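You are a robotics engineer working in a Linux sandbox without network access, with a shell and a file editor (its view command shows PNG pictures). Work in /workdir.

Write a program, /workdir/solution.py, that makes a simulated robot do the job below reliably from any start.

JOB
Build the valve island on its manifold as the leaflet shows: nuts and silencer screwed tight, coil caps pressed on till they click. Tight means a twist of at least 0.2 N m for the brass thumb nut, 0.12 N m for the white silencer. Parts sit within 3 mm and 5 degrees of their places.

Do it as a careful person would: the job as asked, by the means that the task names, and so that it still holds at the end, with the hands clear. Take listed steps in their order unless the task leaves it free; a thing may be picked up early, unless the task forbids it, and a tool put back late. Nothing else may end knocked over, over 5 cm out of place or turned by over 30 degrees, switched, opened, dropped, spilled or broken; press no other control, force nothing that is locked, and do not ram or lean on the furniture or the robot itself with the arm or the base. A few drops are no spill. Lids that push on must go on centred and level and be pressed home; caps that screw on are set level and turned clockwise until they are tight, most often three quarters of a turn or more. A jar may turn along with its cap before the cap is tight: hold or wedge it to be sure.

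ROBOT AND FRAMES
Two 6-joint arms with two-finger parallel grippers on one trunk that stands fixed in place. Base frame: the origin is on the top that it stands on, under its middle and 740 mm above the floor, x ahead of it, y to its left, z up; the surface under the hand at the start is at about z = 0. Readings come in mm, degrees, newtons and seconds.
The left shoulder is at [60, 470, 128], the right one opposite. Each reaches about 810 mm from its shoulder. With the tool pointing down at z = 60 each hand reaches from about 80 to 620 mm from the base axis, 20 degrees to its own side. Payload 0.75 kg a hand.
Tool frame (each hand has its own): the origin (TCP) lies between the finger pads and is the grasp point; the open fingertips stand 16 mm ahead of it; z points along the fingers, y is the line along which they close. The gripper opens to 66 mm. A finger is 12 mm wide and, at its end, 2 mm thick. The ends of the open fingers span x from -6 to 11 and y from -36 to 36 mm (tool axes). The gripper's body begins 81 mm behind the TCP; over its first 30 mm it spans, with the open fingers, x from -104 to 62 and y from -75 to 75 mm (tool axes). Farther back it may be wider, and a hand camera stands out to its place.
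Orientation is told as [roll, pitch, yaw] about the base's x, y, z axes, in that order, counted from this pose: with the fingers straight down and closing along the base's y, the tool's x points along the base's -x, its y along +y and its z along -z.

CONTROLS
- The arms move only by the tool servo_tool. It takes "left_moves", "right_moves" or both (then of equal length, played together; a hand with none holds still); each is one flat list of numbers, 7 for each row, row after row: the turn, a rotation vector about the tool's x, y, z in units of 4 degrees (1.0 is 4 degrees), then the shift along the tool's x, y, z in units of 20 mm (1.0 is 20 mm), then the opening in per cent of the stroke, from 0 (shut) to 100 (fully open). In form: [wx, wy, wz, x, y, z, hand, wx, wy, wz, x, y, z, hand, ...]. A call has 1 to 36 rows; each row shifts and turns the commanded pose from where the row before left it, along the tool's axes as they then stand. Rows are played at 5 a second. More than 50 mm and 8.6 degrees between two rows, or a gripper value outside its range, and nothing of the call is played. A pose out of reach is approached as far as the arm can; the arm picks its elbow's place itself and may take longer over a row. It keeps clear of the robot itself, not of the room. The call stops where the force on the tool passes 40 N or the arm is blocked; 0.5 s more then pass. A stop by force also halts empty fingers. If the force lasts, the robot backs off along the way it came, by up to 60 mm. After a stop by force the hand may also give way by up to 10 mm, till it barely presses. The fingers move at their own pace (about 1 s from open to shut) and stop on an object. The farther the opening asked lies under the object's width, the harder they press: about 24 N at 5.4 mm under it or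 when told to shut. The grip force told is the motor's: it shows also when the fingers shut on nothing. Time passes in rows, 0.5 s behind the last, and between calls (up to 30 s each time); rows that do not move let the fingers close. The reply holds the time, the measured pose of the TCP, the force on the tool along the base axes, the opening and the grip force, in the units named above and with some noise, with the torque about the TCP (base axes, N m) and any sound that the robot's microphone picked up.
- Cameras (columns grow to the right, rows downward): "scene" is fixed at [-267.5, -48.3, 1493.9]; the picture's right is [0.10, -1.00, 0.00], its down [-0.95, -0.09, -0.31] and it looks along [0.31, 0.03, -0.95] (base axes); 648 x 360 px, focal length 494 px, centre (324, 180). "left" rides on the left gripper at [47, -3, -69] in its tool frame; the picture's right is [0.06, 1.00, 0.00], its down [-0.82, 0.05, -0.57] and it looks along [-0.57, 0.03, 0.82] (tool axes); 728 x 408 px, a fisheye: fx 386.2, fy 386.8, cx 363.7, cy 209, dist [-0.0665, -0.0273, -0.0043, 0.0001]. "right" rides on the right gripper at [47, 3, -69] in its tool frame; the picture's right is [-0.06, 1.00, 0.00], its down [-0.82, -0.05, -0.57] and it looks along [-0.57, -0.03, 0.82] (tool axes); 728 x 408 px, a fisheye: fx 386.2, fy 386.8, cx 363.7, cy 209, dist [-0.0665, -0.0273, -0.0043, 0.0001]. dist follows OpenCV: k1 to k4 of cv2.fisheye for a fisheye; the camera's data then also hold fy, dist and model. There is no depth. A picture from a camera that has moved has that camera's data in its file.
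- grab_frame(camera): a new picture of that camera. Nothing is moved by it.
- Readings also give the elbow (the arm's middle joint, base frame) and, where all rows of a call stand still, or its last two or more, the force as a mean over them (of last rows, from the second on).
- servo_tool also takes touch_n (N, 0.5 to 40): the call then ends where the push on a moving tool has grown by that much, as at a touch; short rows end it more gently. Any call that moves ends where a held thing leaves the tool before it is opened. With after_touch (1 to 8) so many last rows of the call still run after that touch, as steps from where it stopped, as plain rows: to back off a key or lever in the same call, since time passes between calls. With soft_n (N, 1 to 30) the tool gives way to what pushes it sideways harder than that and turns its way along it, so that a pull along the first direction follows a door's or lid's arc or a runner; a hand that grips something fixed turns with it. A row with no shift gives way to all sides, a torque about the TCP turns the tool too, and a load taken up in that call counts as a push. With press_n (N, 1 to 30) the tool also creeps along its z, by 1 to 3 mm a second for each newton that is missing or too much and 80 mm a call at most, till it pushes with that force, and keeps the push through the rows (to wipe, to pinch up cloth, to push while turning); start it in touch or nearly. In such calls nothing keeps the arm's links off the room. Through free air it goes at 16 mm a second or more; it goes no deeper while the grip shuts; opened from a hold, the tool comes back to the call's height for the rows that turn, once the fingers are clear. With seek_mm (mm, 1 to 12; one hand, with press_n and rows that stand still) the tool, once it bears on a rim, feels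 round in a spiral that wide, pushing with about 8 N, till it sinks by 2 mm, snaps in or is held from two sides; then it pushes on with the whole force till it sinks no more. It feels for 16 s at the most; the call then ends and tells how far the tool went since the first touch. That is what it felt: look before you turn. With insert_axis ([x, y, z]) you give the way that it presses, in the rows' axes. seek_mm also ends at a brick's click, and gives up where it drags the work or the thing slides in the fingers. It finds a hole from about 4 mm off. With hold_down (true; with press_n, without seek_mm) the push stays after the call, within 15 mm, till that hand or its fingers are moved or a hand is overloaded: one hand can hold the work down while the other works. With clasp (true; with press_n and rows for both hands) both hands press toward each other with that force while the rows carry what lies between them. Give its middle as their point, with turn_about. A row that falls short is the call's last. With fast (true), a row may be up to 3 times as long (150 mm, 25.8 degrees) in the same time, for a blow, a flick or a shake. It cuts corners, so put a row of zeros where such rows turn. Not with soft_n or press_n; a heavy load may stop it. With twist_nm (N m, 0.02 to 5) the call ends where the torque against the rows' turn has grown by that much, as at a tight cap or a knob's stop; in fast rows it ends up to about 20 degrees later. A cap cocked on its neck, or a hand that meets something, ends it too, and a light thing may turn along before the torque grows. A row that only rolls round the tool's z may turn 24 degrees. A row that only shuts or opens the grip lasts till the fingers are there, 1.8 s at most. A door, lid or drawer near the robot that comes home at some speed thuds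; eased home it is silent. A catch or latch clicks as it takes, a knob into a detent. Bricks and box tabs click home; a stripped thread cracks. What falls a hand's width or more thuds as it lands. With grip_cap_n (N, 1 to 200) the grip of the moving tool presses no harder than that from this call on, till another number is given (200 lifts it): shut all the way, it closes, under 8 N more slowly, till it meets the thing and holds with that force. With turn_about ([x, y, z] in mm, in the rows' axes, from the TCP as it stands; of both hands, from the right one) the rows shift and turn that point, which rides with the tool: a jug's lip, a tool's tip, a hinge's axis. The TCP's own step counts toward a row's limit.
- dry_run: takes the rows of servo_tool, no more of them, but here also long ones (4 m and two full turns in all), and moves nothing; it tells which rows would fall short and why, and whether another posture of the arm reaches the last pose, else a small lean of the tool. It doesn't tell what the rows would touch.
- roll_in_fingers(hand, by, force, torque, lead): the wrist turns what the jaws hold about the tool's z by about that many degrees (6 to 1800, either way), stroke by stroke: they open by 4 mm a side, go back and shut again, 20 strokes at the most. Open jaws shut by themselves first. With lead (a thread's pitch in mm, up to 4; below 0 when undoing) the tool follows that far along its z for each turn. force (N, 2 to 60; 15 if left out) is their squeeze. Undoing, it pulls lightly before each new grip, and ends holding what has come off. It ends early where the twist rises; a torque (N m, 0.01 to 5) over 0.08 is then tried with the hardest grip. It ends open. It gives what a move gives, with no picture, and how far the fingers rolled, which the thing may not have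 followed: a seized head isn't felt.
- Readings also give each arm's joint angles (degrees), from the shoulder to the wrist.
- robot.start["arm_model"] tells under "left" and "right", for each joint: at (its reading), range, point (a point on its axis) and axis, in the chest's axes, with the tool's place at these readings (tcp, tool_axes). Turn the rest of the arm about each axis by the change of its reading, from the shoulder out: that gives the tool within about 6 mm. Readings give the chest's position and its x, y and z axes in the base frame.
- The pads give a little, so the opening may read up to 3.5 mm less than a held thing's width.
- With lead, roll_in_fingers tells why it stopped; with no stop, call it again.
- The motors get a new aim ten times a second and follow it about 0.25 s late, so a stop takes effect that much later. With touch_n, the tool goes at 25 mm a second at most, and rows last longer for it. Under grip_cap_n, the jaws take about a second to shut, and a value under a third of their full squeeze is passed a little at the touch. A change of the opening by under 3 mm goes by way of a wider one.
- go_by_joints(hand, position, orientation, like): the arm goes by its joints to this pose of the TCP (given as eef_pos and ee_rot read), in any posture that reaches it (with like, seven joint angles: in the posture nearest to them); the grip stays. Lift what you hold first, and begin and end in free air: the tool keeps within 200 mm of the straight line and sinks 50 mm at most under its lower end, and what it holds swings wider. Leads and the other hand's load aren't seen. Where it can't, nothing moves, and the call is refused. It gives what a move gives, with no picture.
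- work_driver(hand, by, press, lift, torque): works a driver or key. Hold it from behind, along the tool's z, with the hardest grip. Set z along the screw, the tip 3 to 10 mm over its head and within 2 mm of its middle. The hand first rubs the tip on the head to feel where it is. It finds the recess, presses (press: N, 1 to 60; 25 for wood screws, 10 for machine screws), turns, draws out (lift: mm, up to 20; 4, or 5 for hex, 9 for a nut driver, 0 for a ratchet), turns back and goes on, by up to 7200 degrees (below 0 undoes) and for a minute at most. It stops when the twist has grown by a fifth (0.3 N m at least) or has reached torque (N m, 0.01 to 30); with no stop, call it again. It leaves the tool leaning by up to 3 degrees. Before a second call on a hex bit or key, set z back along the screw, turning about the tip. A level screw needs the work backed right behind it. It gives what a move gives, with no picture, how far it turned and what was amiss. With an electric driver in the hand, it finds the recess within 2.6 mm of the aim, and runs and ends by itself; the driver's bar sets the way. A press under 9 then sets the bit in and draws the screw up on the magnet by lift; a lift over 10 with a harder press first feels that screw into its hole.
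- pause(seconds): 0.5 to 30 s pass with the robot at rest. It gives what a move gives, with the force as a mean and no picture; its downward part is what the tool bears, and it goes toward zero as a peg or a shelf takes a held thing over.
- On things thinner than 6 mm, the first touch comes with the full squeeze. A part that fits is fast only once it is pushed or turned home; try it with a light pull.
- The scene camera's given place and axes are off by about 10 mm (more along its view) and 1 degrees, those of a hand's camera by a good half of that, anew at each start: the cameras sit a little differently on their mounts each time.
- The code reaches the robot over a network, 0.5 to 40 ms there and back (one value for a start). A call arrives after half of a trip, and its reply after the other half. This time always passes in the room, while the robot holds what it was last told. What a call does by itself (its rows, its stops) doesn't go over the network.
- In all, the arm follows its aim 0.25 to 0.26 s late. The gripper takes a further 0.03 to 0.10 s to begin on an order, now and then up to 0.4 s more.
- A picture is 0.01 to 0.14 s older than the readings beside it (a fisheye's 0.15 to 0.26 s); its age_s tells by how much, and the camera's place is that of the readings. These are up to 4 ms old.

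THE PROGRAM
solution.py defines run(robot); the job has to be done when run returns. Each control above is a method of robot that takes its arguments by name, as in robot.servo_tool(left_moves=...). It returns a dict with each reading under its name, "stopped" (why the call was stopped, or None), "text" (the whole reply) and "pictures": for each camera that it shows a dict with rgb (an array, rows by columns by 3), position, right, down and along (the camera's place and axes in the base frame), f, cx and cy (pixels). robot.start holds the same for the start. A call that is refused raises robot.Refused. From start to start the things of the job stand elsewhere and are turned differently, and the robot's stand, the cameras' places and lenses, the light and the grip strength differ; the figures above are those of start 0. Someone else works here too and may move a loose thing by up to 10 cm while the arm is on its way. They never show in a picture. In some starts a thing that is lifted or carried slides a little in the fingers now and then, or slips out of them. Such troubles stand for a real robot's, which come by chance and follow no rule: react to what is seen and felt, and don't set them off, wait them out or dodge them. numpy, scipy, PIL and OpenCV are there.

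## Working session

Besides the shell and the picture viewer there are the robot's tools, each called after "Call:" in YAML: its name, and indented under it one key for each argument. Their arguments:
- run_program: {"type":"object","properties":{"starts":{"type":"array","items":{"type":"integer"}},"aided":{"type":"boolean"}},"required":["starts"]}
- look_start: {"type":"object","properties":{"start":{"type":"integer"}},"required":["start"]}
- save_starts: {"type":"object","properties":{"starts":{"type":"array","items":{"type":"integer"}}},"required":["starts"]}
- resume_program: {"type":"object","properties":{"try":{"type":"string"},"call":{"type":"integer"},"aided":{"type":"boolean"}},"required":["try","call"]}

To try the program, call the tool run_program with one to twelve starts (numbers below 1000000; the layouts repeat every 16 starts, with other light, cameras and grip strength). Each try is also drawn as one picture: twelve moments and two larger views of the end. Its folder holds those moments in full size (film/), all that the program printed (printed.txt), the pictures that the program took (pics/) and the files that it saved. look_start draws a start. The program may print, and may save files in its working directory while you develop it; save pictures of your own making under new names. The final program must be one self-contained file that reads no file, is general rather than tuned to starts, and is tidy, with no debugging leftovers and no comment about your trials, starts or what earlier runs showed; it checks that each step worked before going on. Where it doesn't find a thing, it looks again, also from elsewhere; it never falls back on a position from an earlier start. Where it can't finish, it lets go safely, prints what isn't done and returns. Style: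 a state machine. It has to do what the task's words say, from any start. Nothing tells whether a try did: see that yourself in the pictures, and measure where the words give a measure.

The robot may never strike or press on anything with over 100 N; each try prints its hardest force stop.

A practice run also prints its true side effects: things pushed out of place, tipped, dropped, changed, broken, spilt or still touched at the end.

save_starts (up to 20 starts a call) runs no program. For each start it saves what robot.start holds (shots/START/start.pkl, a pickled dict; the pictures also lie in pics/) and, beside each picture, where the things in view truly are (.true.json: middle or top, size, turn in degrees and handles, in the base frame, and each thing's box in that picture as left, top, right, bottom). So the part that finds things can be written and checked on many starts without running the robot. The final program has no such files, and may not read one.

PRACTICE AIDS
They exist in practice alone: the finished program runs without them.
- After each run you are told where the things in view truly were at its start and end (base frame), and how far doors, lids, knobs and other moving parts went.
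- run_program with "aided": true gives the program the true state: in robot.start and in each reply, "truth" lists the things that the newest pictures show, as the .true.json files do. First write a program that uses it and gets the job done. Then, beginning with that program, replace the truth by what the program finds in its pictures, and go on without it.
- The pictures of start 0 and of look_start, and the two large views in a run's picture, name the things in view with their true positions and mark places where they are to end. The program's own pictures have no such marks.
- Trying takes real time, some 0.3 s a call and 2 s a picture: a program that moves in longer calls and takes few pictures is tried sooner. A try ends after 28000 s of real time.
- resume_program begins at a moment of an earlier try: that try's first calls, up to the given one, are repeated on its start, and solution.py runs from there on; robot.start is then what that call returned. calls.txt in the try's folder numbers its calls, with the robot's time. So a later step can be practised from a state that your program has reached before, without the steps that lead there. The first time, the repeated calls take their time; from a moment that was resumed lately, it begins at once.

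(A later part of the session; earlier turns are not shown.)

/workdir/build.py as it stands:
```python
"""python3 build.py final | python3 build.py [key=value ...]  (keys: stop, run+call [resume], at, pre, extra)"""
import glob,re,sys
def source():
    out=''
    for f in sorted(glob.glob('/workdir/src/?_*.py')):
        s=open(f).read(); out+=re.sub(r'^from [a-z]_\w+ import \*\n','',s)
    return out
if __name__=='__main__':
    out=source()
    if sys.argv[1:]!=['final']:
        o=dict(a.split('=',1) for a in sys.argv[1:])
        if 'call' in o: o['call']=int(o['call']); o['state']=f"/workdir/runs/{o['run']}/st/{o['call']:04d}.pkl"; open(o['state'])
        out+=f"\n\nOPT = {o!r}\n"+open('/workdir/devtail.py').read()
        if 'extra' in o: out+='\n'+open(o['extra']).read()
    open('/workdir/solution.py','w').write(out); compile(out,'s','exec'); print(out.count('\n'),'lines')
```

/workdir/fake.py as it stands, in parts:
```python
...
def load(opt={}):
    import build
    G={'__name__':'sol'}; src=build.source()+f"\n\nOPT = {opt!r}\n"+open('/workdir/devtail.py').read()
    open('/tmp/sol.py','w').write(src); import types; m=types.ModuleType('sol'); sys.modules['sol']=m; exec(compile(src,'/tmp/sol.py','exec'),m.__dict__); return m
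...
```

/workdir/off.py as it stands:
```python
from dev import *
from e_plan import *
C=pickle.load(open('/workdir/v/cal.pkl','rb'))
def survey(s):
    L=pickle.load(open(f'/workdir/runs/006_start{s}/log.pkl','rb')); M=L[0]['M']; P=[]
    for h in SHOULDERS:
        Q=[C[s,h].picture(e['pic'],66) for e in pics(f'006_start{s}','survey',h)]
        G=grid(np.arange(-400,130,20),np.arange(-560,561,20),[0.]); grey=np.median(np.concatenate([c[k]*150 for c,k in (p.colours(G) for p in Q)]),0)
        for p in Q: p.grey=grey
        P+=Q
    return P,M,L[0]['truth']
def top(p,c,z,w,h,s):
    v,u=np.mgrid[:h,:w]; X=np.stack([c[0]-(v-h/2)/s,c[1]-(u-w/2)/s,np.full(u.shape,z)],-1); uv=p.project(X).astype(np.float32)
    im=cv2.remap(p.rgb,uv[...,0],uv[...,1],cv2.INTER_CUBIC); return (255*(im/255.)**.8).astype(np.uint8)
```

```bash
cd /workdir && tail -c +29001 src/f_job.py; cat x_drop.py; cat t20.py; cat tr.sh st.py show.py
```

```text
# dev: injected drops. DROPS = {start: {step index: [seconds after the grip, ...]}}
DROPS = eval(OPT.get('drops', '{}')).get(int(_os.getcwd().split('start')[-1]), {})
JOB = []; DUE = [None]; HELD = [False]
_ji = Job.__init__
def _j(s, robot): _ji(s, robot); JOB[:] = [s]
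Job.__init__ = _j
ALL = leaflet_steps()
def step_index(job): return next(i for i, (k, T) in enumerate(ALL) if job.steps and k is job.steps[0][0] and np.abs(T - job.steps[0][1])[:2, 3].max() < 1)
_sv = Arm.servo
def _servo(a, moves, **o):
    job = JOB[0]; held = job.grip is not None and a.opening == 0 and not job.grasp.drags
    if held and not HELD[0] and job.steps:
        L = DROPS.get(step_index(job), [])
        DUE[0] = L.pop(0) if L and tilt(job.part.pose) < .1 and (L[0] not in ('hover', 'low', 'near') or job.spot is None) else None
        if isinstance(DUE[0], (int, float)): DUE[0] += a.reply['t']
    HELD[0] = held; due = DUE[0]; k = None
    if held and due is not None and 'press_n' not in o:
        top = job.steps[0][1]; over = job.seat is not None and apart(a.pose, job.seat @ job.grip) < 10
        if due == 'hover': k = 1 if over else None
        elif due == 'low': k = len(moves) - 2 if over else None
        elif due == 'near': k = max(0, len(moves) - 6) if job.seat is not None else None
        elif a.reply['t'] + .2 * len(moves) + .5 > due: k = int(np.clip((due - a.reply['t']) / .2, 0, len(moves) - 1))
    if k is None: return _sv(a, moves, **o)
    DUE[0] = None; z = [np.zeros(6)]; key = a.side + '_moves'; mv = list(moves) + z * 3
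    rows = a.rows(mv[:k], 0)[key] + a.rows(mv[k:k + 2], a.width + 7)[key] + a.rows(mv[k + 2:k + 3] + z * 2, 0)[key]
    r = dict(a.read(a.robot.servo_tool(**{key: rows[:36 * 7]}))); LOG('DROP', due, job.part.kind.name, xyh(a.pose @ inverse(job.grip)))
    r['stopped'] = 'injected: the held thing left the tool'; job.part.injected = True; return r
Arm.servo = _servo
if OPT.get('collect') and DROPS:
    _search = Job.search
    def search(job):
        if not getattr(job.part, 'injected', False): return _search(job)
        part = job.part; part.injected = False; shots = []; look = Arm.look; old = part.pose
        def rec(a):
            p = look(a); shots.append((a.data, p.pose, a.calibration.mount, a.width, p.grey)); return p
        Arm.look = rec
        try: nxt = _search(job)
        finally: Arm.look = look
        truth = job.robot.grab_frame(camera='scene').get('truth')
        with open(f'drop{REC[0].n:04d}.pkl', 'wb') as h:
            _pk.dump(dict(kind=part.kind.name, pose=old, shots=shots, truth=truth, base=job.arm.calibration.base, fixed=[(next(k for k, v in globals().items() if v is s), T) for s, T in job.fixed.items()],
                          parts=[(p.kind.name, p.pose, p.mounted) for p in job.parts if p is not part]), h)
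        job.effort = 0
        if part in job.parts and DROPS.get(step_index(job)) and part.pose[2, 3] < 20 and not hasattr(part, 'again2'):
            part.again2 = 1; return job.choose
        if part in job.parts: job.parts.remove(part)
        job.steps.pop(0); job.part = None; part.kind.count -= 1
        return job.choose
    Job.search = search
# offline planning test on the survey pictures of starts 0..11
import os,sys,time,pickle
import off, fake
from fake import *
def make(s):
    m=load(); os.makedirs(f'/tmp/f{s}',exist_ok=True); os.chdir(f'/tmp/f{s}')
    st=pickle.load(open(f"/workdir/shots/{s}/start.pkl",'rb')); f=Fake(m,st); r=m.Rec(f); m.REC[:]=[r]; job=m.Job(r)
    for a in job.arms:
        o=off.C[s,a.side]; a.calibration.seen_mount=o.seen_mount; a.calibration.adopt(o.values); a.aim_known=True
    P,M,truth=off.survey(s)
    job.fixed={m.ROBOT:job.arms[0].calibration.base,m.MANIFOLD:np.eye(4),m.LEAFLET:m.find_leaflet(P)}
    cache=f'/workdir/v/parts{s}.pkl'
    if not os.path.exists(cache):
        for p in P: job.bare.add(p)
        for least in (.55,.42):
            for kind in filter(job.missing,m.KINDS): job.parts+=m.find_parts(P,kind,job.missing(kind),job.things(),least)
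        pickle.dump(([(p.kind.name,p.pose) for p in job.parts],job.bare.bare),open(cache,'wb'))
    L,job.bare.bare=pickle.load(open(cache,'rb')); job.parts=[m.Part(next(k for k in m.KINDS if k.name==n),T) for n,T in L]
    job.fixed[m.BAR_REST]=m.find_bar_rest(P); job.calibrated=True; job.rounds=1
    f.held=lambda: job.grasp.span if job.part and job.arm.opening==0 else 0
    class Pic:
        def __init__(s,a): s.pose=a.pose@a.calibration.mount
    m.Arm.look=lambda a:Pic(a); m.Arm.twist=property(lambda a:.4); m.Arm.sounds=property(lambda a:'snap',lambda a,v:None); m.BareTable.add=lambda *a:None
    m.fit=lambda views,pose,*a,**k:m.Fit(pose,np.eye(6),.9,100); m.scan=lambda views,poses,*a,**k:[(1,p) for p in poses]*2
    m.examine=m.identify=lambda p,kind,pose,*a,**k:m.Fit(pose,np.eye(6),.9,100)
    def admits(a,pose,opening):
        return m.clearance(m.apply(pose,m.hand_points(50)),[(m.ROBOT,a.calibration.base)])>8
    m.Arm.admits=admits
    def skip(job):
        m.LOG('!! SKIP',job.steps[0][0].name); k,seat=job.steps.pop(0); job.effort=0
        c=[p for p in job.parts if p.kind is k and not p.mounted]
        if c: job.parts.remove(c[0])
        job.parts.append(m.Part(k,seat,True)); job.grip=None; return job.choose
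    m.Job.survey=m.Job.recover=skip
    for a in job.arms: job.use(a); job.travel(job.view_pose(a,m.PARK))
    return m,job
if __name__=='__main__':
  for s in map(int,sys.argv[1:]):
    m,job=make(s); t=time.time(); n=len(job.parts); m.print=lambda *a:None
    if os.environ.get('ONLY'): job.steps=[job.steps[i] for i in eval(os.environ['ONLY'])]
    job.run(job.choose); out=''
    for l in open('trace.txt'):
        if l.startswith(('== mo','== pu','== se','== dr')): out+={'mo':'M','pu':'r','se':'S','dr':'D'}[l[3:5]]
        if l.startswith('!!'): out+='<'+l[3:60].strip()+'>'
    print(s,n,out,'sim',round(m.REC[0].r.t),'cpu',round(time.time()-t),flush=True)
#!/bin/bash
# tr.sh RUN [from to] : compact trace
f=$(ls -d /workdir/runs/$1*| head -1)/trace.txt
awk -v a=${2:-0} -v b=${3:-99999} '/^  #/{n=substr($1,2)+0} /^==/{n=substr($3,2)+0} n>=a&&n<=b' $f | grep -v grab_ | sed -E 's/ +/ /g; s/\[ /[/g; s/ \]/]/g; s/t_moves=//; s/ t[0-9.]+ / /; s/ \[[0-9.]+\]$//; s/servo //; s/real [0-9]+ cpu [0-9]+ //' | cut -c1-${W:-200}
"""st.py RUNPREFIX : one line per mounted part"""
import sys,glob,re
for d in sorted(glob.glob(f'/workdir/runs/{sys.argv[1]}*')):
    if not __import__("os").path.exists(d+"/trace.txt"): continue
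    print(d.split('/')[-1]); line=''; state=None; best={}
    def flush():
        global line,best
        for k,v in best.items(): line+=f' {v[1]}'
        best={}
    for l in open(d+'/trace.txt'):
        l=re.sub(r' +',' ',l)
        m=re.match(r'== (\w+) @(\d+) real (\d+) cpu \d+ ?([a-z ]*)',l)
        if m:
            flush(); state=m[1]
            if state=='choose':
                if line.strip(): print(line[:int(sys.argv[2]) if len(sys.argv)>2 else 230])
                line=f' @{m[2]} {m[4].split()[-1] if m[4].split() else ""}:'
            else: line+=' '+{'approach':'A','pick':'P','mount':'M','check':'C','put_down':'D'}.get(state,state.upper())
        elif l.startswith('!!'): flush(); line+=' !!'+l.split('(',1)[-1][1:40]
        elif 'grab_' in l: flush()
        elif l.startswith(' fit') and state in('approach','mount','check','put_down'):
            m=re.match(r' fit ([a-z ]+) s([\d.]+) n(\d+) at \[([^]]*)\] tilt ([\d.]+) d \[([^]]*)\]',l); s=float(m[2]); k=m[1]
            if k=='group': continue
            dd=[float(x) for x in m[6].split()]
            txt=f"{s:.2f}"+(f"(t{m[5]})" if float(m[5])>2.5 and state!='approach' else '')
            if k not in best or best[k][0]<s: best[k]=s,txt
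        elif 'seek_mm' in l: line+=' seek'
    flush(); print(line[:230])
import sys,glob,cv2,numpy as np
run=glob.glob(f'/workdir/runs/{sys.argv[1]}*')[0]; ims=[]
sc=float(sys.argv[2]); 
for n in sys.argv[3:]:
    f=glob.glob(f'{run}/dbg/{int(n):04d}.jpg') if n[0]!='p' else glob.glob(f'{run}/pics/{int(n[1:]):03d}_*.png')
    im=cv2.imread(f[0]); im=cv2.resize(im,(int(728*sc),int(408*sc)),interpolation=cv2.INTER_AREA); ims.append(im)
k=max(1,int(1500//(728*sc)))
while len(ims)%k: ims.append(ims[0]*0)
cv2.imwrite('/workdir/v/a.png',np.vstack([np.hstack(ims[i:i+k]) for i in range(0,len(ims),k)]))
```

```bash
cd /workdir && python3 build.py && (timeout 500 python3 t20.py 4 6 9 > /tmp/a.txt 2>&1 & timeout 500 python3 t20.py 11 8 10 > /tmp/b.txt 2>&1; wait; cat /tmp/a.txt /tmp/b.txt)
```

```text
2007 lines
4 20 MMMrMMMMrMrMrMMMMrMMMrMMMM sim 857 cpu 58
6 20 MMMMMMMMMMMMrMrMrMrMMMMM sim 792 cpu 55
9 20 MMMMMMMMDSMrMMMMrMrMMrMrMMrM sim 927 cpu 73
11 20 MMrMrMMMrMrMMrMMMrMMMMMMMM sim 824 cpu 53
8 20 MMrMrMMMrMrMMMMMrMMMMMMMM sim 814 cpu 62
10 20 MMMrMMMrMrMMMMMMMMrMMMMM sim 754 cpu 65
```

```bash
cd /workdir && python3 build.py extra=x_drop.py collect=1 drops="{24:{2:[2,6],3:['near'],4:['hover'],5:[1.5,5],6:[3,7],7:['near'],8:[2,6],9:[1.5,5],10:[3,7],11:[2,6],12:[1.5,5],13:[3,7],14:[4],15:[2],16:[1.5,5],17:[3,7],18:[4],19:[2]},26:{9:['hover'],10:['near'],11:['near'],13:['hover'],14:['near'],15:[5],16:['hover'],17:['near'],18:[4],19:[6]}}" && python3 -c "import solution"
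```

```text
2057 linesTraceback (most recent call last):
  File "<string>", line 1, in <module>
    import solution
  File "/workdir/solution.py", line 2010, in <module>
    DROPS = eval(OPT.get('drops', '{}')).get(int(_os.getcwd().split('start')[-1]), {})
                                             ~~~^^^^^^^^^^^^^^^^^^^^^^^^^^^^^^^^^
ValueError: invalid literal for int() with base 10: '/workdir'
```

Call:
run_program:
  starts: [36,54,41,43,24,26]
  aided: true

```text
start 36: the program ran to its end; ended at 1682 s after 876 calls; force stops 0; side effects: none; picture: runs/022_start36/film.png
truly, at the start (base frame, mm): green seal plate middle [429.0, 385.0, 16.0], turned -92.0 degrees; blue valve middle [265.0, 428.0, 32.0], turned -127.0 degrees; black coil middle [469.0, -150.0, 15.0], turned -165.0 degrees; green seal plate middle [431.0, 321.0, 16.0], turned -92.0 degrees; silver valve middle [514.0, 379.0, 32.0], turned -154.0 degrees; black coil middle [193.0, -127.0, 15.0], turned -112.0 degrees; green seal plate middle [430.0, 277.0, 16.0], turned -90.0 degrees; silver valve middle [166.0, 157.0, 32.0], turned 24.0 degrees; black coil middle [145.0, -320.0, 15.0], turned -35.0 degrees; green seal plate middle [430.0, 221.0, 16.0], turned -90.0 degrees; blue valve middle [451.0, 45.0, 32.0], turned -96.0 degrees; black coil middle [369.0, -255.0, 15.0], turned -14.0 degrees; clamp bar middle [280.0, -28.0, 8.0], turned -96.0 degrees; yellow coil cap middle [329.0, -340.0, 7.0], turned 5.0 degrees; yellow coil cap middle [396.0, -455.0, 7.0], turned -92.0 degrees; yellow coil cap middle [426.0, -211.0, 7.0], turned 49.0 degrees
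truly, at the end (base frame, mm): green seal plate middle [369.0, -78.0, 34.0], turned -90.0 degrees; blue valve middle [370.0, 67.0, 67.0], turned -90.0 degrees; black coil middle [382.0, 18.0, 74.0], turned -90.0 degrees; green seal plate middle [371.0, -28.0, 34.0], turned -90.0 degrees; silver valve middle [370.0, -29.0, 67.0], turned -90.0 degrees; black coil middle [382.0, 67.0, 74.0], turned -90.0 degrees; silver valve middle [370.0, 19.0, 67.0], turned -90.0 degrees; black coil middle [381.0, -78.0, 74.0], turned -90.0 degrees; green seal plate middle [370.0, 68.0, 34.0], turned -90.0 degrees; blue valve middle [370.0, -77.0, 67.0], turned -90.0 degrees; black coil middle [382.0, -28.0, 74.0], turned -91.0 degrees; clamp bar middle [348.0, -5.0, 63.0], turned -90.0 degrees; yellow coil cap middle [387.0, 19.0, 97.0], turned 35.0 degrees; yellow coil cap middle [387.0, -29.0, 97.0], turned -122.0 degrees; yellow coil cap middle [387.0, 67.0, 97.0], turned 50.0 degrees; yellow coil cap middle [387.0, -77.0, 97.0], turned -117.0 degrees
Trouble: the fingers cannot get down beside the blue valve
The valve island is built.
real 2614 cpu 174 calls 876

start 54: the program ran to its end; ended at 1975 s after 1058 calls; force stops 0; side effects: none; picture: runs/022_start54/film.png
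truly, at the start (base frame, mm): green seal plate middle [430.0, 432.0, 16.0], turned -90.0 degrees; blue valve middle [239.0, 354.0, 32.0], turned 56.0 degrees; black coil middle [367.0, -173.0, 15.0], turned -109.0 degrees; green seal plate middle [430.0, 383.0, 16.0], turned -90.0 degrees; silver valve middle [267.0, 442.0, 32.0], turned -9.0 degrees; black coil middle [438.0, -212.0, 15.0], turned -14.0 degrees; green seal plate middle [430.0, 327.0, 16.0], turned -90.0 degrees; silver valve middle [466.0, 172.0, 32.0], turned -18.0 degrees; black coil middle [313.0, -281.0, 15.0], turned 6.0 degrees; green seal plate middle [430.0, 271.0, 16.0], turned -90.0 degrees; blue valve middle [329.0, 293.0, 32.0], turned 105.0 degrees; black coil middle [128.0, -366.0, 15.0], turned 90.0 degrees; clamp bar middle [236.0, 63.0, 12.0], turned -90.0 degrees; yellow coil cap middle [391.0, -357.0, 7.0], turned -106.0 degrees; yellow coil cap middle [240.0, -320.0, 7.0], turned -110.0 degrees; yellow coil cap middle [450.0, 67.0, 7.0], turned -26.0 degrees
truly, at the end (base frame, mm): green seal plate middle [370.0, -27.0, 34.0], turned -90.0 degrees; blue valve middle [370.0, -27.0, 67.0], turned -90.0 degrees; black coil middle [381.0, 118.0, 74.0], turned -90.0 degrees; silver valve middle [370.0, 21.0, 67.0], turned -90.0 degrees; black coil middle [383.0, 68.0, 74.0], turned -90.0 degrees; green seal plate middle [371.0, 68.0, 34.0], turned -90.0 degrees; silver valve middle [370.0, 69.0, 67.0], turned -90.0 degrees; black coil middle [382.0, 21.0, 74.0], turned -89.0 degrees; green seal plate middle [370.0, 117.0, 34.0], turned -90.0 degrees; blue valve middle [370.0, 117.0, 67.0], turned -90.0 degrees; black coil middle [128.0, -366.0, 15.0], turned 90.0 degrees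; clamp bar middle [349.0, 44.0, 63.0], turned 90.0 degrees; yellow coil cap middle [391.0, -357.0, 7.0], turned -106.0 degrees; yellow coil cap middle [240.0, -320.0, 7.0], turned -110.0 degrees; yellow coil cap middle [450.0, 67.0, 7.0], turned -26.0 degrees; yellow coil cap middle [241.0, -107.0, 7.0], turned -174.0 degrees
Trouble: the right arm fell short
Trouble: the right arm fell short
Trouble: the right arm fell short
Trouble: the right arm fell short
Trouble: no coil can be taken
Trouble: the left arm fell short
Trouble: the left arm fell short
Trouble: the left arm fell short
Trouble: the left arm fell short
Trouble: the left arm fell short
Trouble: the left arm fell short
Trouble: the left arm fell short
Trouble: the left arm fell short
Not done: coil, coil cap, coil cap, coil cap, coil cap
real 3041 cpu 325 calls 1058

start 41: the program ran to its end; ended at 2129 s after 1070 calls; force stops 0; side effects: none; picture: runs/022_start41/film.png
truly, at the start (base frame, mm): green seal plate middle [430.0, 439.0, 16.0], turned -90.0 degrees; blue valve middle [278.0, 309.0, 32.0], turned 174.0 degrees; black coil middle [195.0, -291.0, 15.0], turned -173.0 degrees; green seal plate middle [431.0, 375.0, 16.0], turned -91.0 degrees; silver valve middle [311.0, 477.0, 32.0], turned -133.0 degrees; black coil middle [184.0, -93.0, 15.0], turned 147.0 degrees; green seal plate middle [430.0, 327.0, 16.0], turned -90.0 degrees; silver valve middle [178.0, 162.0, 32.0], turned 115.0 degrees; black coil middle [354.0, -167.0, 15.0], turned -176.0 degrees; green seal plate middle [430.0, 271.0, 16.0], turned -90.0 degrees; blue valve middle [145.0, 258.0, 32.0], turned -5.0 degrees; black coil middle [547.0, -259.0, 15.0], turned 13.0 degrees; clamp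 bar middle [299.0, -34.0, 4.0], turned -83.0 degrees; yellow coil cap middle [489.0, -408.0, 7.0], turned -12.0 degrees; yellow coil cap middle [562.0, -335.0, 7.0], turned -68.0 degrees; yellow coil cap middle [315.0, 156.0, 7.0], turned -127.0 degrees
truly, at the end (base frame, mm): green seal plate middle [371.0, -28.0, 34.0], turned -90.0 degrees; blue valve middle [370.0, 117.0, 67.0], turned -90.0 degrees; black coil middle [381.0, -27.0, 74.0], turned -94.0 degrees; green seal plate middle [371.0, 21.0, 34.0], turned -90.0 degrees; silver valve middle [370.0, 21.0, 67.0], turned -90.0 degrees; black coil middle [382.0, 117.0, 74.0], turned -90.0 degrees; silver valve middle [370.0, 69.0, 67.0], turned -90.0 degrees; black coil middle [383.0, 68.0, 74.0], turned -90.0 degrees; blue valve middle [370.0, -27.0, 67.0], turned -91.0 degrees; black coil middle [381.0, 22.0, 74.0], turned -90.0 degrees; clamp bar middle [348.0, 45.0, 63.0], turned -90.0 degrees; yellow coil cap middle [387.0, 21.0, 97.0], turned 18.0 degrees; yellow coil cap middle [387.0, 69.0, 97.0], turned -67.0 degrees; yellow coil cap middle [387.0, -27.0, 97.0], turned -126.0 degrees; yellow coil cap middle [387.0, 117.0, 97.0], turned -61.0 degrees; brass thumb nut middle [348.0, 165.0, 74.0], turned -90.0 degrees
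Trouble: the fingers cannot get down beside the clamp bar
Trouble: the fingers missed the clamp bar
The valve island is built.
real 3126 cpu 275 calls 1070

start 43: the program ran to its end; ended at 1693 s after 905 calls; force stops 0; side effects: none; picture: runs/022_start43/film.png
truly, at the start (base frame, mm): green seal plate middle [430.0, 339.0, 16.0], turned -90.0 degrees; blue valve middle [330.0, 382.0, 32.0], turned 84.0 degrees; black coil middle [275.0, -358.0, 15.0], turned 158.0 degrees; green seal plate middle [430.0, 283.0, 16.0], turned -90.0 degrees; silver valve middle [457.0, 50.0, 32.0], turned -70.0 degrees; black coil middle [449.0, -171.0, 15.0], turned 118.0 degrees; green seal plate middle [430.0, 227.0, 16.0], turned -90.0 degrees; silver valve middle [277.0, 261.0, 32.0], turned 69.0 degrees; black coil middle [403.0, -300.0, 15.0], turned 119.0 degrees; green seal plate middle [430.0, 171.0, 16.0], turned -90.0 degrees; blue valve middle [578.0, 220.0, 32.0], turned -102.0 degrees; black coil middle [543.0, -510.0, 15.0], turned -31.0 degrees; clamp bar middle [281.0, -129.0, 6.0], turned -72.0 degrees; yellow coil cap middle [323.0, -470.0, 7.0], turned -88.0 degrees; yellow coil cap middle [351.0, -401.0, 7.0], turned 151.0 degrees; yellow coil cap middle [104.0, -267.0, 7.0], turned 135.0 degrees
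truly, at the end (base frame, mm): green seal plate middle [371.0, -127.0, 34.0], turned -90.0 degrees; blue valve middle [370.0, 17.0, 67.0], turned -90.0 degrees; black coil middle [382.0, -30.0, 74.0], turned -90.0 degrees; green seal plate middle [370.0, -79.0, 34.0], turned -90.0 degrees; silver valve middle [370.0, -31.0, 67.0], turned -90.0 degrees; black coil middle [382.0, -78.0, 74.0], turned -90.0 degrees; silver valve middle [370.0, -79.0, 67.0], turned -90.0 degrees; black coil middle [382.0, 16.0, 74.0], turned -89.0 degrees; green seal plate middle [369.0, 17.0, 34.0], turned -90.0 degrees; blue valve middle [370.0, -127.0, 67.0], turned -90.0 degrees; black coil middle [382.0, -126.0, 74.0], turned -90.0 degrees; clamp bar middle [349.0, -54.0, 63.0], turned 90.0 degrees; yellow coil cap middle [387.0, -127.0, 97.0], turned -88.0 degrees; yellow coil cap middle [387.0, -79.0, 97.0], turned 150.0 degrees; yellow coil cap middle [387.0, -31.0, 97.0], turned 134.0 degrees; yellow coil cap middle [387.0, 17.0, 97.0], turned 44.0 degrees
Trouble: the fingers missed the seal plate
Trouble: the fingers cannot get down beside the silver valve
The valve island is built.
real 2624 cpu 177 calls 905

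start 24: the program ran to its end; ended at 955 s after 555 calls; force stops 0; side effects: none; picture: runs/022_start24/film.png
truly, at the start (base frame, mm): green seal plate middle [430.0, 339.0, 16.0], turned -90.0 degrees; blue valve middle [174.0, 102.0, 32.0], turned -72.0 degrees; black coil middle [536.0, -526.0, 15.0], turned -20.0 degrees; green seal plate middle [430.0, 283.0, 16.0], turned -90.0 degrees; silver valve middle [340.0, 240.0, 32.0], turned 146.0 degrees; black coil middle [500.0, -390.0, 15.0], turned 58.0 degrees; green seal plate middle [429.0, 216.0, 16.0], turned -89.0 degrees; silver valve middle [342.0, 328.0, 32.0], turned -167.0 degrees; black coil middle [308.0, -199.0, 15.0], turned -151.0 degrees; green seal plate middle [430.0, 171.0, 16.0], turned -90.0 degrees; blue valve middle [242.0, 413.0, 32.0], turned -91.0 degrees; black coil middle [179.0, -123.0, 15.0], turned -74.0 degrees; clamp bar middle [257.0, -38.0, 12.0], turned -89.0 degrees; yellow coil cap middle [436.0, -88.0, 7.0], turned -48.0 degrees; yellow coil cap middle [466.0, -199.0, 7.0], turned 177.0 degrees; yellow coil cap middle [452.0, -250.0, 7.0], turned 117.0 degrees
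truly, at the end (base frame, mm): 
Trouble: injected: the held thing left the tool
Trouble: injected: the held thing left the tool
Trouble: the fingers missed the seal plate
Trouble: the fingers cannot get down beside the seal plate
Trouble: the fingers missed the seal plate
Trouble: the fingers missed the seal plate
Trouble: the fingers missed the seal plate
Trouble: the fingers missed the seal plate
Trouble: the fingers missed the seal plate
Not done: seal plate, blue valve, silver valve, silver valve, blue valve, clamp bar, brass nut, brass nut, silencer, coil, coil, coil, coil, coil cap, coil cap, coil cap, coil cap
real 1480 cpu 161 calls 555

start 26: the program ran to its end; ended at 176 s after 127 calls; force stops 0; side effects: none; picture: runs/022_start26/film.png
truly, at the start (base frame, mm): green seal plate middle [330.0, 339.0, 16.0], turned -90.0 degrees; blue valve middle [90.0, 267.0, 32.0], turned 148.0 degrees; black coil middle [340.0, -165.0, 15.0], turned -92.0 degrees; green seal plate middle [330.0, 283.0, 16.0], turned -90.0 degrees; silver valve middle [171.0, 350.0, 32.0], turned -178.0 degrees; black coil middle [280.0, -441.0, 15.0], turned -12.0 degrees; green seal plate middle [331.0, 230.0, 16.0], turned -87.0 degrees; silver valve middle [351.0, 84.0, 32.0], turned 161.0 degrees; black coil middle [2.0, -301.0, 15.0], turned 88.0 degrees; green seal plate middle [330.0, 171.0, 16.0], turned -90.0 degrees; blue valve middle [232.0, 386.0, 32.0], turned -31.0 degrees; black coil middle [211.0, -399.0, 15.0], turned 35.0 degrees; clamp bar middle [141.0, -53.0, 12.0], turned -88.0 degrees; yellow coil cap middle [77.0, -129.0, 7.0], turned 138.0 degrees; yellow coil cap middle [297.0, -346.0, 7.0], turned 171.0 degrees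; yellow coil cap middle [196.0, -184.0, 7.0], turned -78.0 degrees
truly, at the end (base frame, mm): green seal plate middle [330.0, 339.0, 16.0], turned -90.0 degrees; blue valve middle [90.0, 267.0, 32.0], turned 148.0 degrees; black coil middle [340.0, -165.0, 15.0], turned -92.0 degrees; green seal plate middle [330.0, 283.0, 16.0], turned -90.0 degrees; silver valve middle [171.0, 350.0, 32.0], turned -178.0 degrees; black coil middle [280.0, -441.0, 15.0], turned -12.0 degrees; green seal plate middle [331.0, 230.0, 16.0], turned -87.0 degrees; silver valve middle [351.0, 84.0, 32.0], turned 161.0 degrees; black coil middle [2.0, -301.0, 15.0], turned 88.0 degrees; green seal plate middle [330.0, 171.0, 16.0], turned -90.0 degrees; blue valve middle [232.0, 386.0, 32.0], turned -31.0 degrees; black coil middle [211.0, -399.0, 15.0], turned 35.0 degrees; clamp bar middle [141.0, -53.0, 12.0], turned -88.0 degrees; yellow coil cap middle [77.0, -129.0, 7.0], turned 138.0 degrees; yellow coil cap middle [297.0, -346.0, 7.0], turned 171.0 degrees; yellow coil cap middle [196.0, -184.0, 7.0], turned -78.0 degrees
Trouble: the manifold was not found
Trouble: the left arm fell short
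Trouble: the left arm fell short
Trouble: the left arm fell short
Trouble: the left arm fell short
Trouble: the manifold was not found
Trouble: the left arm fell short
Trouble: the left arm fell short
Trouble: the left arm fell short
Trouble: the left arm fell short
Trouble: the manifold was not found
Trouble: the left arm fell short
Trouble: the left arm fell short
Trouble: the left arm fell short
Trouble: the left arm fell short
Trouble: the left arm fell short
Not done: seal plate, seal plate, seal plate, seal plate, blue valve, silver valve, silver valve, blue valve, clamp bar, brass nut, brass nut, silencer, coil, coil, coil, coil, coil cap, coil cap, coil cap, coil cap
real 290 cpu 33 calls 127
```

```bash
cd /workdir; W=220 ./tr.sh 022_start26 0 70; ls runs/022_start26/pics runs/022_start26/dbg
```

```text
== calibrate @0 seal plate[0. 72.] part 
 #1 go_by l [264.6 115. 294.1] e[-0.3 0.2 0.1] w65.8 g0.1 F[1.7, -2.5, 1.5] T-0.05
 #2 l 2 [264.6 115. 294.2] e[-0.3 0.2 0.2] w65.8 g0.0 F[1.8, -2.5, 1.6] T-0.03
 #3 l 12 [270.5 410.6 275.] e[0.5 0.6 5.] w65.8 g0.0 F[3.2, -1.5, 0.4] T-0.03
 #4 l 2 [270.3 410.6 274.9] e[0.3 0.6 4.9] w65.8 g0.0 F[3.9, -0.9, 2.0] T-0.00
 #5 l 3 [270.2 410.7 274.8] e[0.2 0.7 4.8] w65.8 g0.1 F[3.7, -0.4, 1.8] T-0.02
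 #6 go_by r [301.1 -184.4 285.9] e[-0.1 -0.1 0.2] w65.9 g0.1 F[1.5, 2.4, 1.3] T-0.03
 #7 r 2 [301.1 -184.3 285.9] e[-0.1 -0. 0.2] w65.9 g0.0 F[3.4, 2.7, 1.7] T0.02
 #8 r 10 [267.5 -407.6 274.7] e[-2.5 2.4 4.7] w65.9 g0.1 F[4.4, 1.2, 2.3] T-0.01
 #9 r 2 [267.4 -407.7 274.6] e[-2.6 2.3 4.6] w65.9 g0.2 F[4.1, 0.8, 2.3] T-0.01
 #10 r 3 [267.2 -407.7 274.5] e[-2.8 2.3 4.5] w65.9 g0.1 F[3.6, 0.4, 1.6] T-0.00
 #11 l 2 [269.2 410.9 274.6] e[-0.8 0.9 4.6] w65.8 g0.0 F[3.1, -0.5, 1.1] T-0.01
 #12 l 8 [248.5 251.5 218.6] e[-1.5 1.5 -1.4] w65.8 g0.1 F[-3.5, 2.9, -2.5] T0.03
 #13 l 3 [248.2 250.7 218.9] e[-1.8 0.7 -1.1] w22.7 g0.1 F[-3.0, 2.0, -1.2] T-0.03
 #15 l 3 [248. 250.3 218.9] e[-2. 0.3 -1.1] w66.0 g0.1 F[-3.6, 2.0, -1.8] T-0.05
 fit shape s0.98 n308 at [9.88 -4.39 -8.28 -0.56] tilt 0.3 d [0.27 0. -0.56 -0.12 -0.39 -0.28]
 #17 l 2 [248.2 250.2 219.1] e[-1.8 0.2 -0.9] w66.0 g0.1 F[-3.9, 2.7, -1.5] T0.00
 #18 l 7 [301.5 119.7 236.4] e[1.5 -0.3 -3.6] w66.0 g0.0 F[-4.4, 5.9, -3.8] T-0.02
 fit manifold s0.29 n525 at [356.96 74.02 -3.21 11.86] tilt 2.6 d [-2.39 0.93 -0.12 1.71 -1.37 -3.21]
 fit manifold s0.28 n515 at [360.05 72.87 -8.74 -0.08] tilt 3.8 d [1.76 -3.33 -0.03 5.05 -2.13 -8.74]
 fit manifold s0.28 n526 at [360.33 75.45 0.49 13.62] tilt 4.1 d [-1.66 -3.78 -1.44 0.44 0.35 0.49]
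 #20 l 2 [301.8 119.7 239.4] e[1.8 -0.3 -2.6] w66.0 g0.0 F[-1.0, 1.0, -1.2] T-0.01
 #21 l 5 [240. 109.5 291.1] e[0. -0.5 1.1] w66.0 g0.0 F[0.2, -2.5, -2.3] T-0.04
 fit manifold s0.35 n663 at [444.18 -116.67 0.9 11.38] tilt 3.8 d [-0.05 3.85 -0.62 -1.15 -1.46 0.9]
 fit manifold s0.37 n664 at [440.19 -101.73 -8.12 -1.] tilt 3.4 d [-0.69 3.32 2.02 0.28 -1.72 -8.12]
 fit manifold s0.35 n664 at [463.98 -104.91 -10.92 8.25] tilt 3.4 d [-1.28 -3.18 -0.78 8.11 -6.25 -10.92]
 #23 l 2 [240.1 109.9 292.3] e[0.1 -0.1 2.3] w66.0 g0.1 F[1.5, -2.2, -2.2] T-0.03
 #24 l 10 [296.8 220.7 282.6] e[-3.2 0.7 2.6] w66.0 g0.1 F[4.9, -5.1, 3.4] T-0.01
 fit manifold s0.27 n700 at [350.42 119.14 -5.14 8.52] tilt 4.5 d [-4.24 1.51 -0.43 -0.5 -5.85 -5.14]
 fit manifold s0.26 n611 at [351.76 118.44 -15.49 5.1] tilt 3.2 d [-2.89 -1.48 -0.93 1.07 -6.71 -15.49]
 fit manifold s0.29 n654 at [219.18 -63.53 -4.99 -24.51] tilt 1.4 d [-0.37 1.35 -0.5 -1.85 -10.16 -4.99]
 #26 l 2 [296.7 220.9 282.7] e[-3.3 0.9 2.7] w66.0 g0.1 F[3.8, -4.6, 3.4] T-0.03
 #27 l 13 [220.8 138.7 328.1] e[0.8 -1.3 -1.9] w66.0 g0.0 F[-2.5, 5.7, -5.4] T-0.01
 fit manifold s0.28 n648 at [340.48 114.28 5.58 8.93] tilt 3.6 d [-2.03 -2.93 -0.12 0.36 -0.79 5.58]
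 fit manifold s0.27 n647 at [345.9 111.72 -9.84 10.55] tilt 2.1 d [-1.68 -1.26 -1.47 6.13 0.46 -9.84]
 fit manifold s0.25 n648 at [340.09 112.55 -7.11 5.57] tilt 5.3 d [-2.91 4.38 -0.32 -0.17 -2.44 -7.11]
!! calibrate Trouble('the manifold was not found')
== recover @28 seal plate[0. 72.] part 
 #29 l 3 [220.8 138.5 328.4] e[0.8 -1.5 -1.6] w66.0 g0.1 F[-2.6, 4.4, -3.8] T0.06
 #30 l 8 [223.6 131.7 355.6] e[3.6 -8.3 -14.4] w66.0 g0.0 F[-6.6, 8.5, -14.3] T0.05 ['left hand out of reach, approached as far as the arm can: row 6 (row 6: joint 5 at its end (1 is at the shoulder); short by 6.0 mm and
 #31 go_by l [224. 131.6 355.5] e[0.4 -0.1 -0.1] w66.0 g0.0 F[-0.3, 2.1, -2.6] T-0.03
!! recover FellShort('the left arm fell short')
== recover @31 seal plate[0. 72.] part 
 #32 l 3 [224. 131.6 355.6] e[0.4 -0.1 -0.] w66.0 g0.1 F[-0.4, 0.8, -2.6] T-0.02
 #33 l 7 [228.1 122.9 362.4] e[4.5 -8.8 -26.1] w66.0 g0.1 F[-5.5, 9.2, -16.0] T0.02 ['left hand out of reach, approached as far as the arm can: row 3 (row 3: joint 5 at its end (1 is at the shoulder); short by 8.0 mm and
 #34 go_by l [228.6 122.6 362.4] e[0.5 -0.3 -0.] w66.0 g0.0 F[-0.9, 1.1, -2.5] T-0.04
!! recover FellShort('the left arm fell short')
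== recover @34 seal plate[0. 72.] part 
 #35 l 3 [228.6 122.6 362.5] e[0.5 -0.3 0.1] w66.0 g0.0 F[1.3, -2.3, 2.1] T0.00
 #36 l 6 [233.2 113.5 369.6] e[5.1 -9.4 -17.5] w66.0 g0.0 F[-7.6, 9.9, -17.9] T0.03 ['left hand out of reach, approached as far as the arm can: row 3 (row 3: joint 5 at its end (1 is at the shoulder); short by 7.0 mm and
 #37 go_by l [233.3 113. 369.8] e[0.1 -0.5 0.2] w66.0 g0.0 F[-1.3, 0.7, -2.4] T0.01
!! recover FellShort('the left arm fell short')
== recover @37 seal plate[0. 72.] part 
 #38 l 3 [233.7 113.2 369.9] e[0.5 -0.3 0.3] w66.0 g0.1 F[-0.3, 1.4, -1.6] T0.06
 #39 l 4 [237.9 104.7 375.9] e[4.7 -8.8 -10.] w66.0 g0.0 F[-6.3, 9.7, -16.7] T0.03 ['left hand out of reach, approached as far as the arm can: row 2 (row 2: joint 5 at its end (1 is at the shoulder); short by 3.0 mm and 
 #40 go_by l [238.9 104.3 375.9] e[1. -0.4 0.] w66.0 g0.0 F[3.1, -5.1, 5.4] T-0.04
!! recover FellShort('the left arm fell short')
== recover @40 seal plate[0. 72.] part 
 #41 l 3 [238.6 104.2 376.6] e[0.7 -0.5 0.7] w66.0 g0.0 F[1.9, -3.4, 4.0] T0.07
 #42 l 3 [243.4 94. 383.1] e[5.5 -10.7 -2.8] w66.0 g0.1 F[-5.1, 8.5, -17.8] T0.06
== calibrate @42 seal plate[0. 72.] part 
 #43 l 2 [243.4 93.9 383.2] e[5.5 -10.8 -2.7] w66.0 g0.1 F[-5.1, 8.1, -15.7] T0.06
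 #44 l 13 [267.1 409.8 271.5] e[-2.9 -0.2 1.5] w66.0 g0.0 F[4.6, -1.0, 2.4] T-0.02
 #45 l 2 [267. 409.8 271.5] e[-3. -0.2 1.5] w66.0 g0.1 F[4.2, -1.1, 2.6] T-0.01
 #46 l 3 [266.8 409.9 271.4] e[-3.2 -0.1 1.4] w66.0 g0.0 F[2.9, -1.1, 1.6] T0.01
 #47 r 2 [265.2 -409.3 275.6] e[-4.8 0.7 5.6] w65.9 g0.0 F[0.9, -0.3, 0.3] T0.01
 #48 r 3 [265.2 -409.3 275.6] e[-4.8 0.7 5.6] w65.9 g0.1 F[1.2, -0.3, 0.4] T-0.01
 #49 r 2 [265.2 -409.3 275.6] e[-4.8 0.7 5.6] w65.9 g0.0 F[-0.1, 0.0, 0.3] T0.01
 #50 r 3 [265.2 -409.3 275.6] e[-4.8 0.7 5.6] w65.9 g0.1 F[0.0, 0.5, 0.5] T0.03
 #51 l 2 [266.3 410.3 271.] e[-3.7 0.3 1.] w66.0 g0.3 F[2.8, -1.0, 2.1] T0.00
 #52 l 8 [251.9 249.3 219.1] e[1.9 -0.7 -0.9] w66.0 g0.1 F[-3.2, 3.5, -2.2] T0.02
 #53 l 3 [251.6 249.5 219.] e[1.6 -0.5 -1.] w23.3 g0.1 F[-3.5, 3.0, -1.8] T0.02
 #55 l 3 [251.9 249. 218.9] e[1.9 -1. -1.1] w66.0 g0.2 F[-1.2, 0.3, 0.4] T0.00
 fit shape s0.97 n308 at [9.79 -4.4 -7.99 -0.57] tilt 0.3 d [0.26 0.01 -0.57 -0.21 -0.4 0.01]
 #57 l 2 [251.9 249. 218.9] e[1.9 -1. -1.1] w66.0 g0.1 F[0.0, 1.0, 0.2] T0.00
 #58 l 7 [301.4 120.2 234.6] e[1.4 0.2 -5.4] w66.0 g0.3 F[-5.1, 5.3, -3.9] T0.01
 fit manifold s0.30 n521 at [356.44 74.55 -2.82 11.53] tilt 2.1 d [-2.02 0.61 -0.46 1.32 -0.74 -2.82]
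 fit manifold s0.23 n528 at [329.09 123.83 -10.39 -6.78] tilt 4.0 d [1.48 -3.76 -0.73 4.19 -0.73 -10.39]
 fit manifold s0.27 n515 at [361.88 75.03 -12.39 0.41] tilt 4.4 d [3. -3.25 0.49 6.88 0.03 -12.39]
 #60 l 2 [301.2 120.3 237.8] e[1.2 0.3 -4.2] w66.0 g0.1 F[-3.5, 4.8, -3.7] T-0.02
 #61 l 5 [240.3 109.1 287.9] e[0.3 -0.9 -2.1] w66.0 g0.1 F[0.8, -2.3, -2.3] T0.02
 fit manifold s0.34 n662 at [434.51 -84.54 1.28 -0.61] tilt 4.4 d [-0.02 4.36 -0.61 -5.49 0.46 1.28]
 fit manifold s0.34 n662 at [427.29 -61.2 13.9 0.57] tilt 5.1 d [1.65 4.86 3.49 -13.15 8.12 13.9]
 fit manifold s0.35 n664 at [462.73 -106.48 -10.95 6.84] tilt 1.3 d [-1.2 -0.57 -2.17 6.62 -7.61 -10.95]
 #63 l 2 [240.2 109.3 289.1] e[0.2 -0.7 -0.9] w66.0 g0.1 F[1.1, -2.1, -1.4] T-0.01
 #64 l 10 [299.6 220.5 283.8] e[-0.4 0.5 3.8] w66.0 g0.1 F[4.5, -5.1, 3.7] T-0.05
 fit manifold s0.28 n652 at [347.82 119.98 -1.22 8.69] tilt 5.2 d [-3.17 4.17 -0.2 -2.94 -4.61 -1.22]
 fit manifold s0.25 n611 at [351.84 117.42 -13.22 5.25] tilt 4.7 d [-4.62 -1.06 -0.79 1.04 -7.73 -13.22]
 fit manifold s0.27 n655 at [222.67 -57.08 2.6 -24.21] tilt 1.0 d [0.9 0.52 -0.21 -1.28 -2.85 2.6]
 #66 l 2 [299.5 220.9 283.9] e[-0.5 0.9 3.9] w66.0 g0.1 F[4.3, -4.6, 3.2] T0.03
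 #67 l 13 [220.5 141.5 330.2] e[0.5 1.5 0.2] w66.0 g0.1 F[-3.0, 5.7, -4.6] T-0.01
 fit manifold s0.26 n646 at [338.77 113.85 9.45 9.01] tilt 2.8 d [-1.49 -2.37 -0.02 -1.4 -0.95 9.45]
 fit manifold s0.26 n646 at [337.34 113.31 0.89 6.22] tilt 3.4 d [-0.12 3.39 0.22 -2.82 -1.4 0.89]
 fit manifold s0.23 n647 at [337.31 113.57 9.5 9.57] tilt 1.4 d [-1.39 0.25 -2.43 -2.93 -0.84 9.5]
!! calibrate Trouble('the manifold was not found')
== recover @68 seal plate[0. 72.] part 
 #69 l 3 [220.5 141.3 330.4] e[0.5 1.3 0.4] w66.0 g0.1 F[-1.2, 3.5, -3.6] T0.02
 #70 l 8 [223.9 133. 355.9] e[3.9 -7. -14.1] w66.0 g0.1 F[-4.7, 6.9, -12.3] T-0.01 ['left hand out of reach, approached as far as the arm can: row 6 (row 6: joint 5 at its end (1 is at the shoulder); short by 5.0 mm and 
runs/022_start26/dbg:
0016.jpg
0019.jpg
0022.jpg
0025.jpg
0028.jpg
0056.jpg
0059.jpg
0062.jpg
0065.jpg
0068.jpg
0096.jpg
0099.jpg
0102.jpg
0105.jpg
0108.jpg

runs/022_start26/pics:
000_left.json
000_left.png
000_right.json
000_right.png
000_scene.json
000_scene.png
017_left.json
017_left.png
019_left.json
019_left.png
023_left.json
023_left.png
027_left.json
027_left.png
031_left.json
031_left.png
035_left.json
035_left.png
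066_left.json
066_left.png
069_left.json
069_left.png
072_left.json
072_left.png
076_left.json
076_left.png
080_left.json
080_left.png
084_left.json
084_left.png
115_left.json
115_left.png
117_left.json
117_left.png
121_left.json
121_left.png
124_left.json
124_left.png
128_left.json
128_left.png
132_left.json
132_left.png
```

```bash
cd /workdir && python3 show.py 022_start26 1 19 22 25 28; python3 -c "
import json
for n in ('023','027'): print(json.load(open(f'runs/022_start26/pics/{n}_left.json')))
print(json.load(open('runs/022_start26/pics/000_left.json')))"
```

```text
{'position': [268.4, 124.9, 312.3], 'right': [0.2043, 0.9788, 0.0148], 'down': [0.8875, -0.1916, 0.4189], 'along': [0.4129, -0.0725, -0.9079], 'f': 386.2, 'cx': 363.7, 'cy': 209.0, 'fy': 386.8, 'dist': [-0.0665, -0.0273, -0.0043, 0.0001], 'model': 'fisheye', 'age_s': 0.223}
{'position': [209.5, 124.2, 367.0], 'right': [0.45, 0.893, 0.0069], 'down': [0.8075, -0.4102, 0.4238], 'along': [0.3813, -0.1851, -0.9057], 'f': 386.2, 'cx': 363.7, 'cy': 209.0, 'fy': 386.8, 'dist': [-0.0665, -0.0273, -0.0043, 0.0001], 'model': 'fisheye', 'age_s': 0.203}
{'position': [218.9, 110.3, 362.8], 'right': [-0.0552, 0.9984, 0.0136], 'down': [0.8211, 0.0376, 0.5695], 'along': [0.568, 0.0426, -0.822], 'f': 386.2, 'cx': 363.7, 'cy': 209.0, 'fy': 386.8, 'dist': [-0.0665, -0.0273, -0.0043, 0.0001], 'model': 'fisheye', 'age_s': 0.22}
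```

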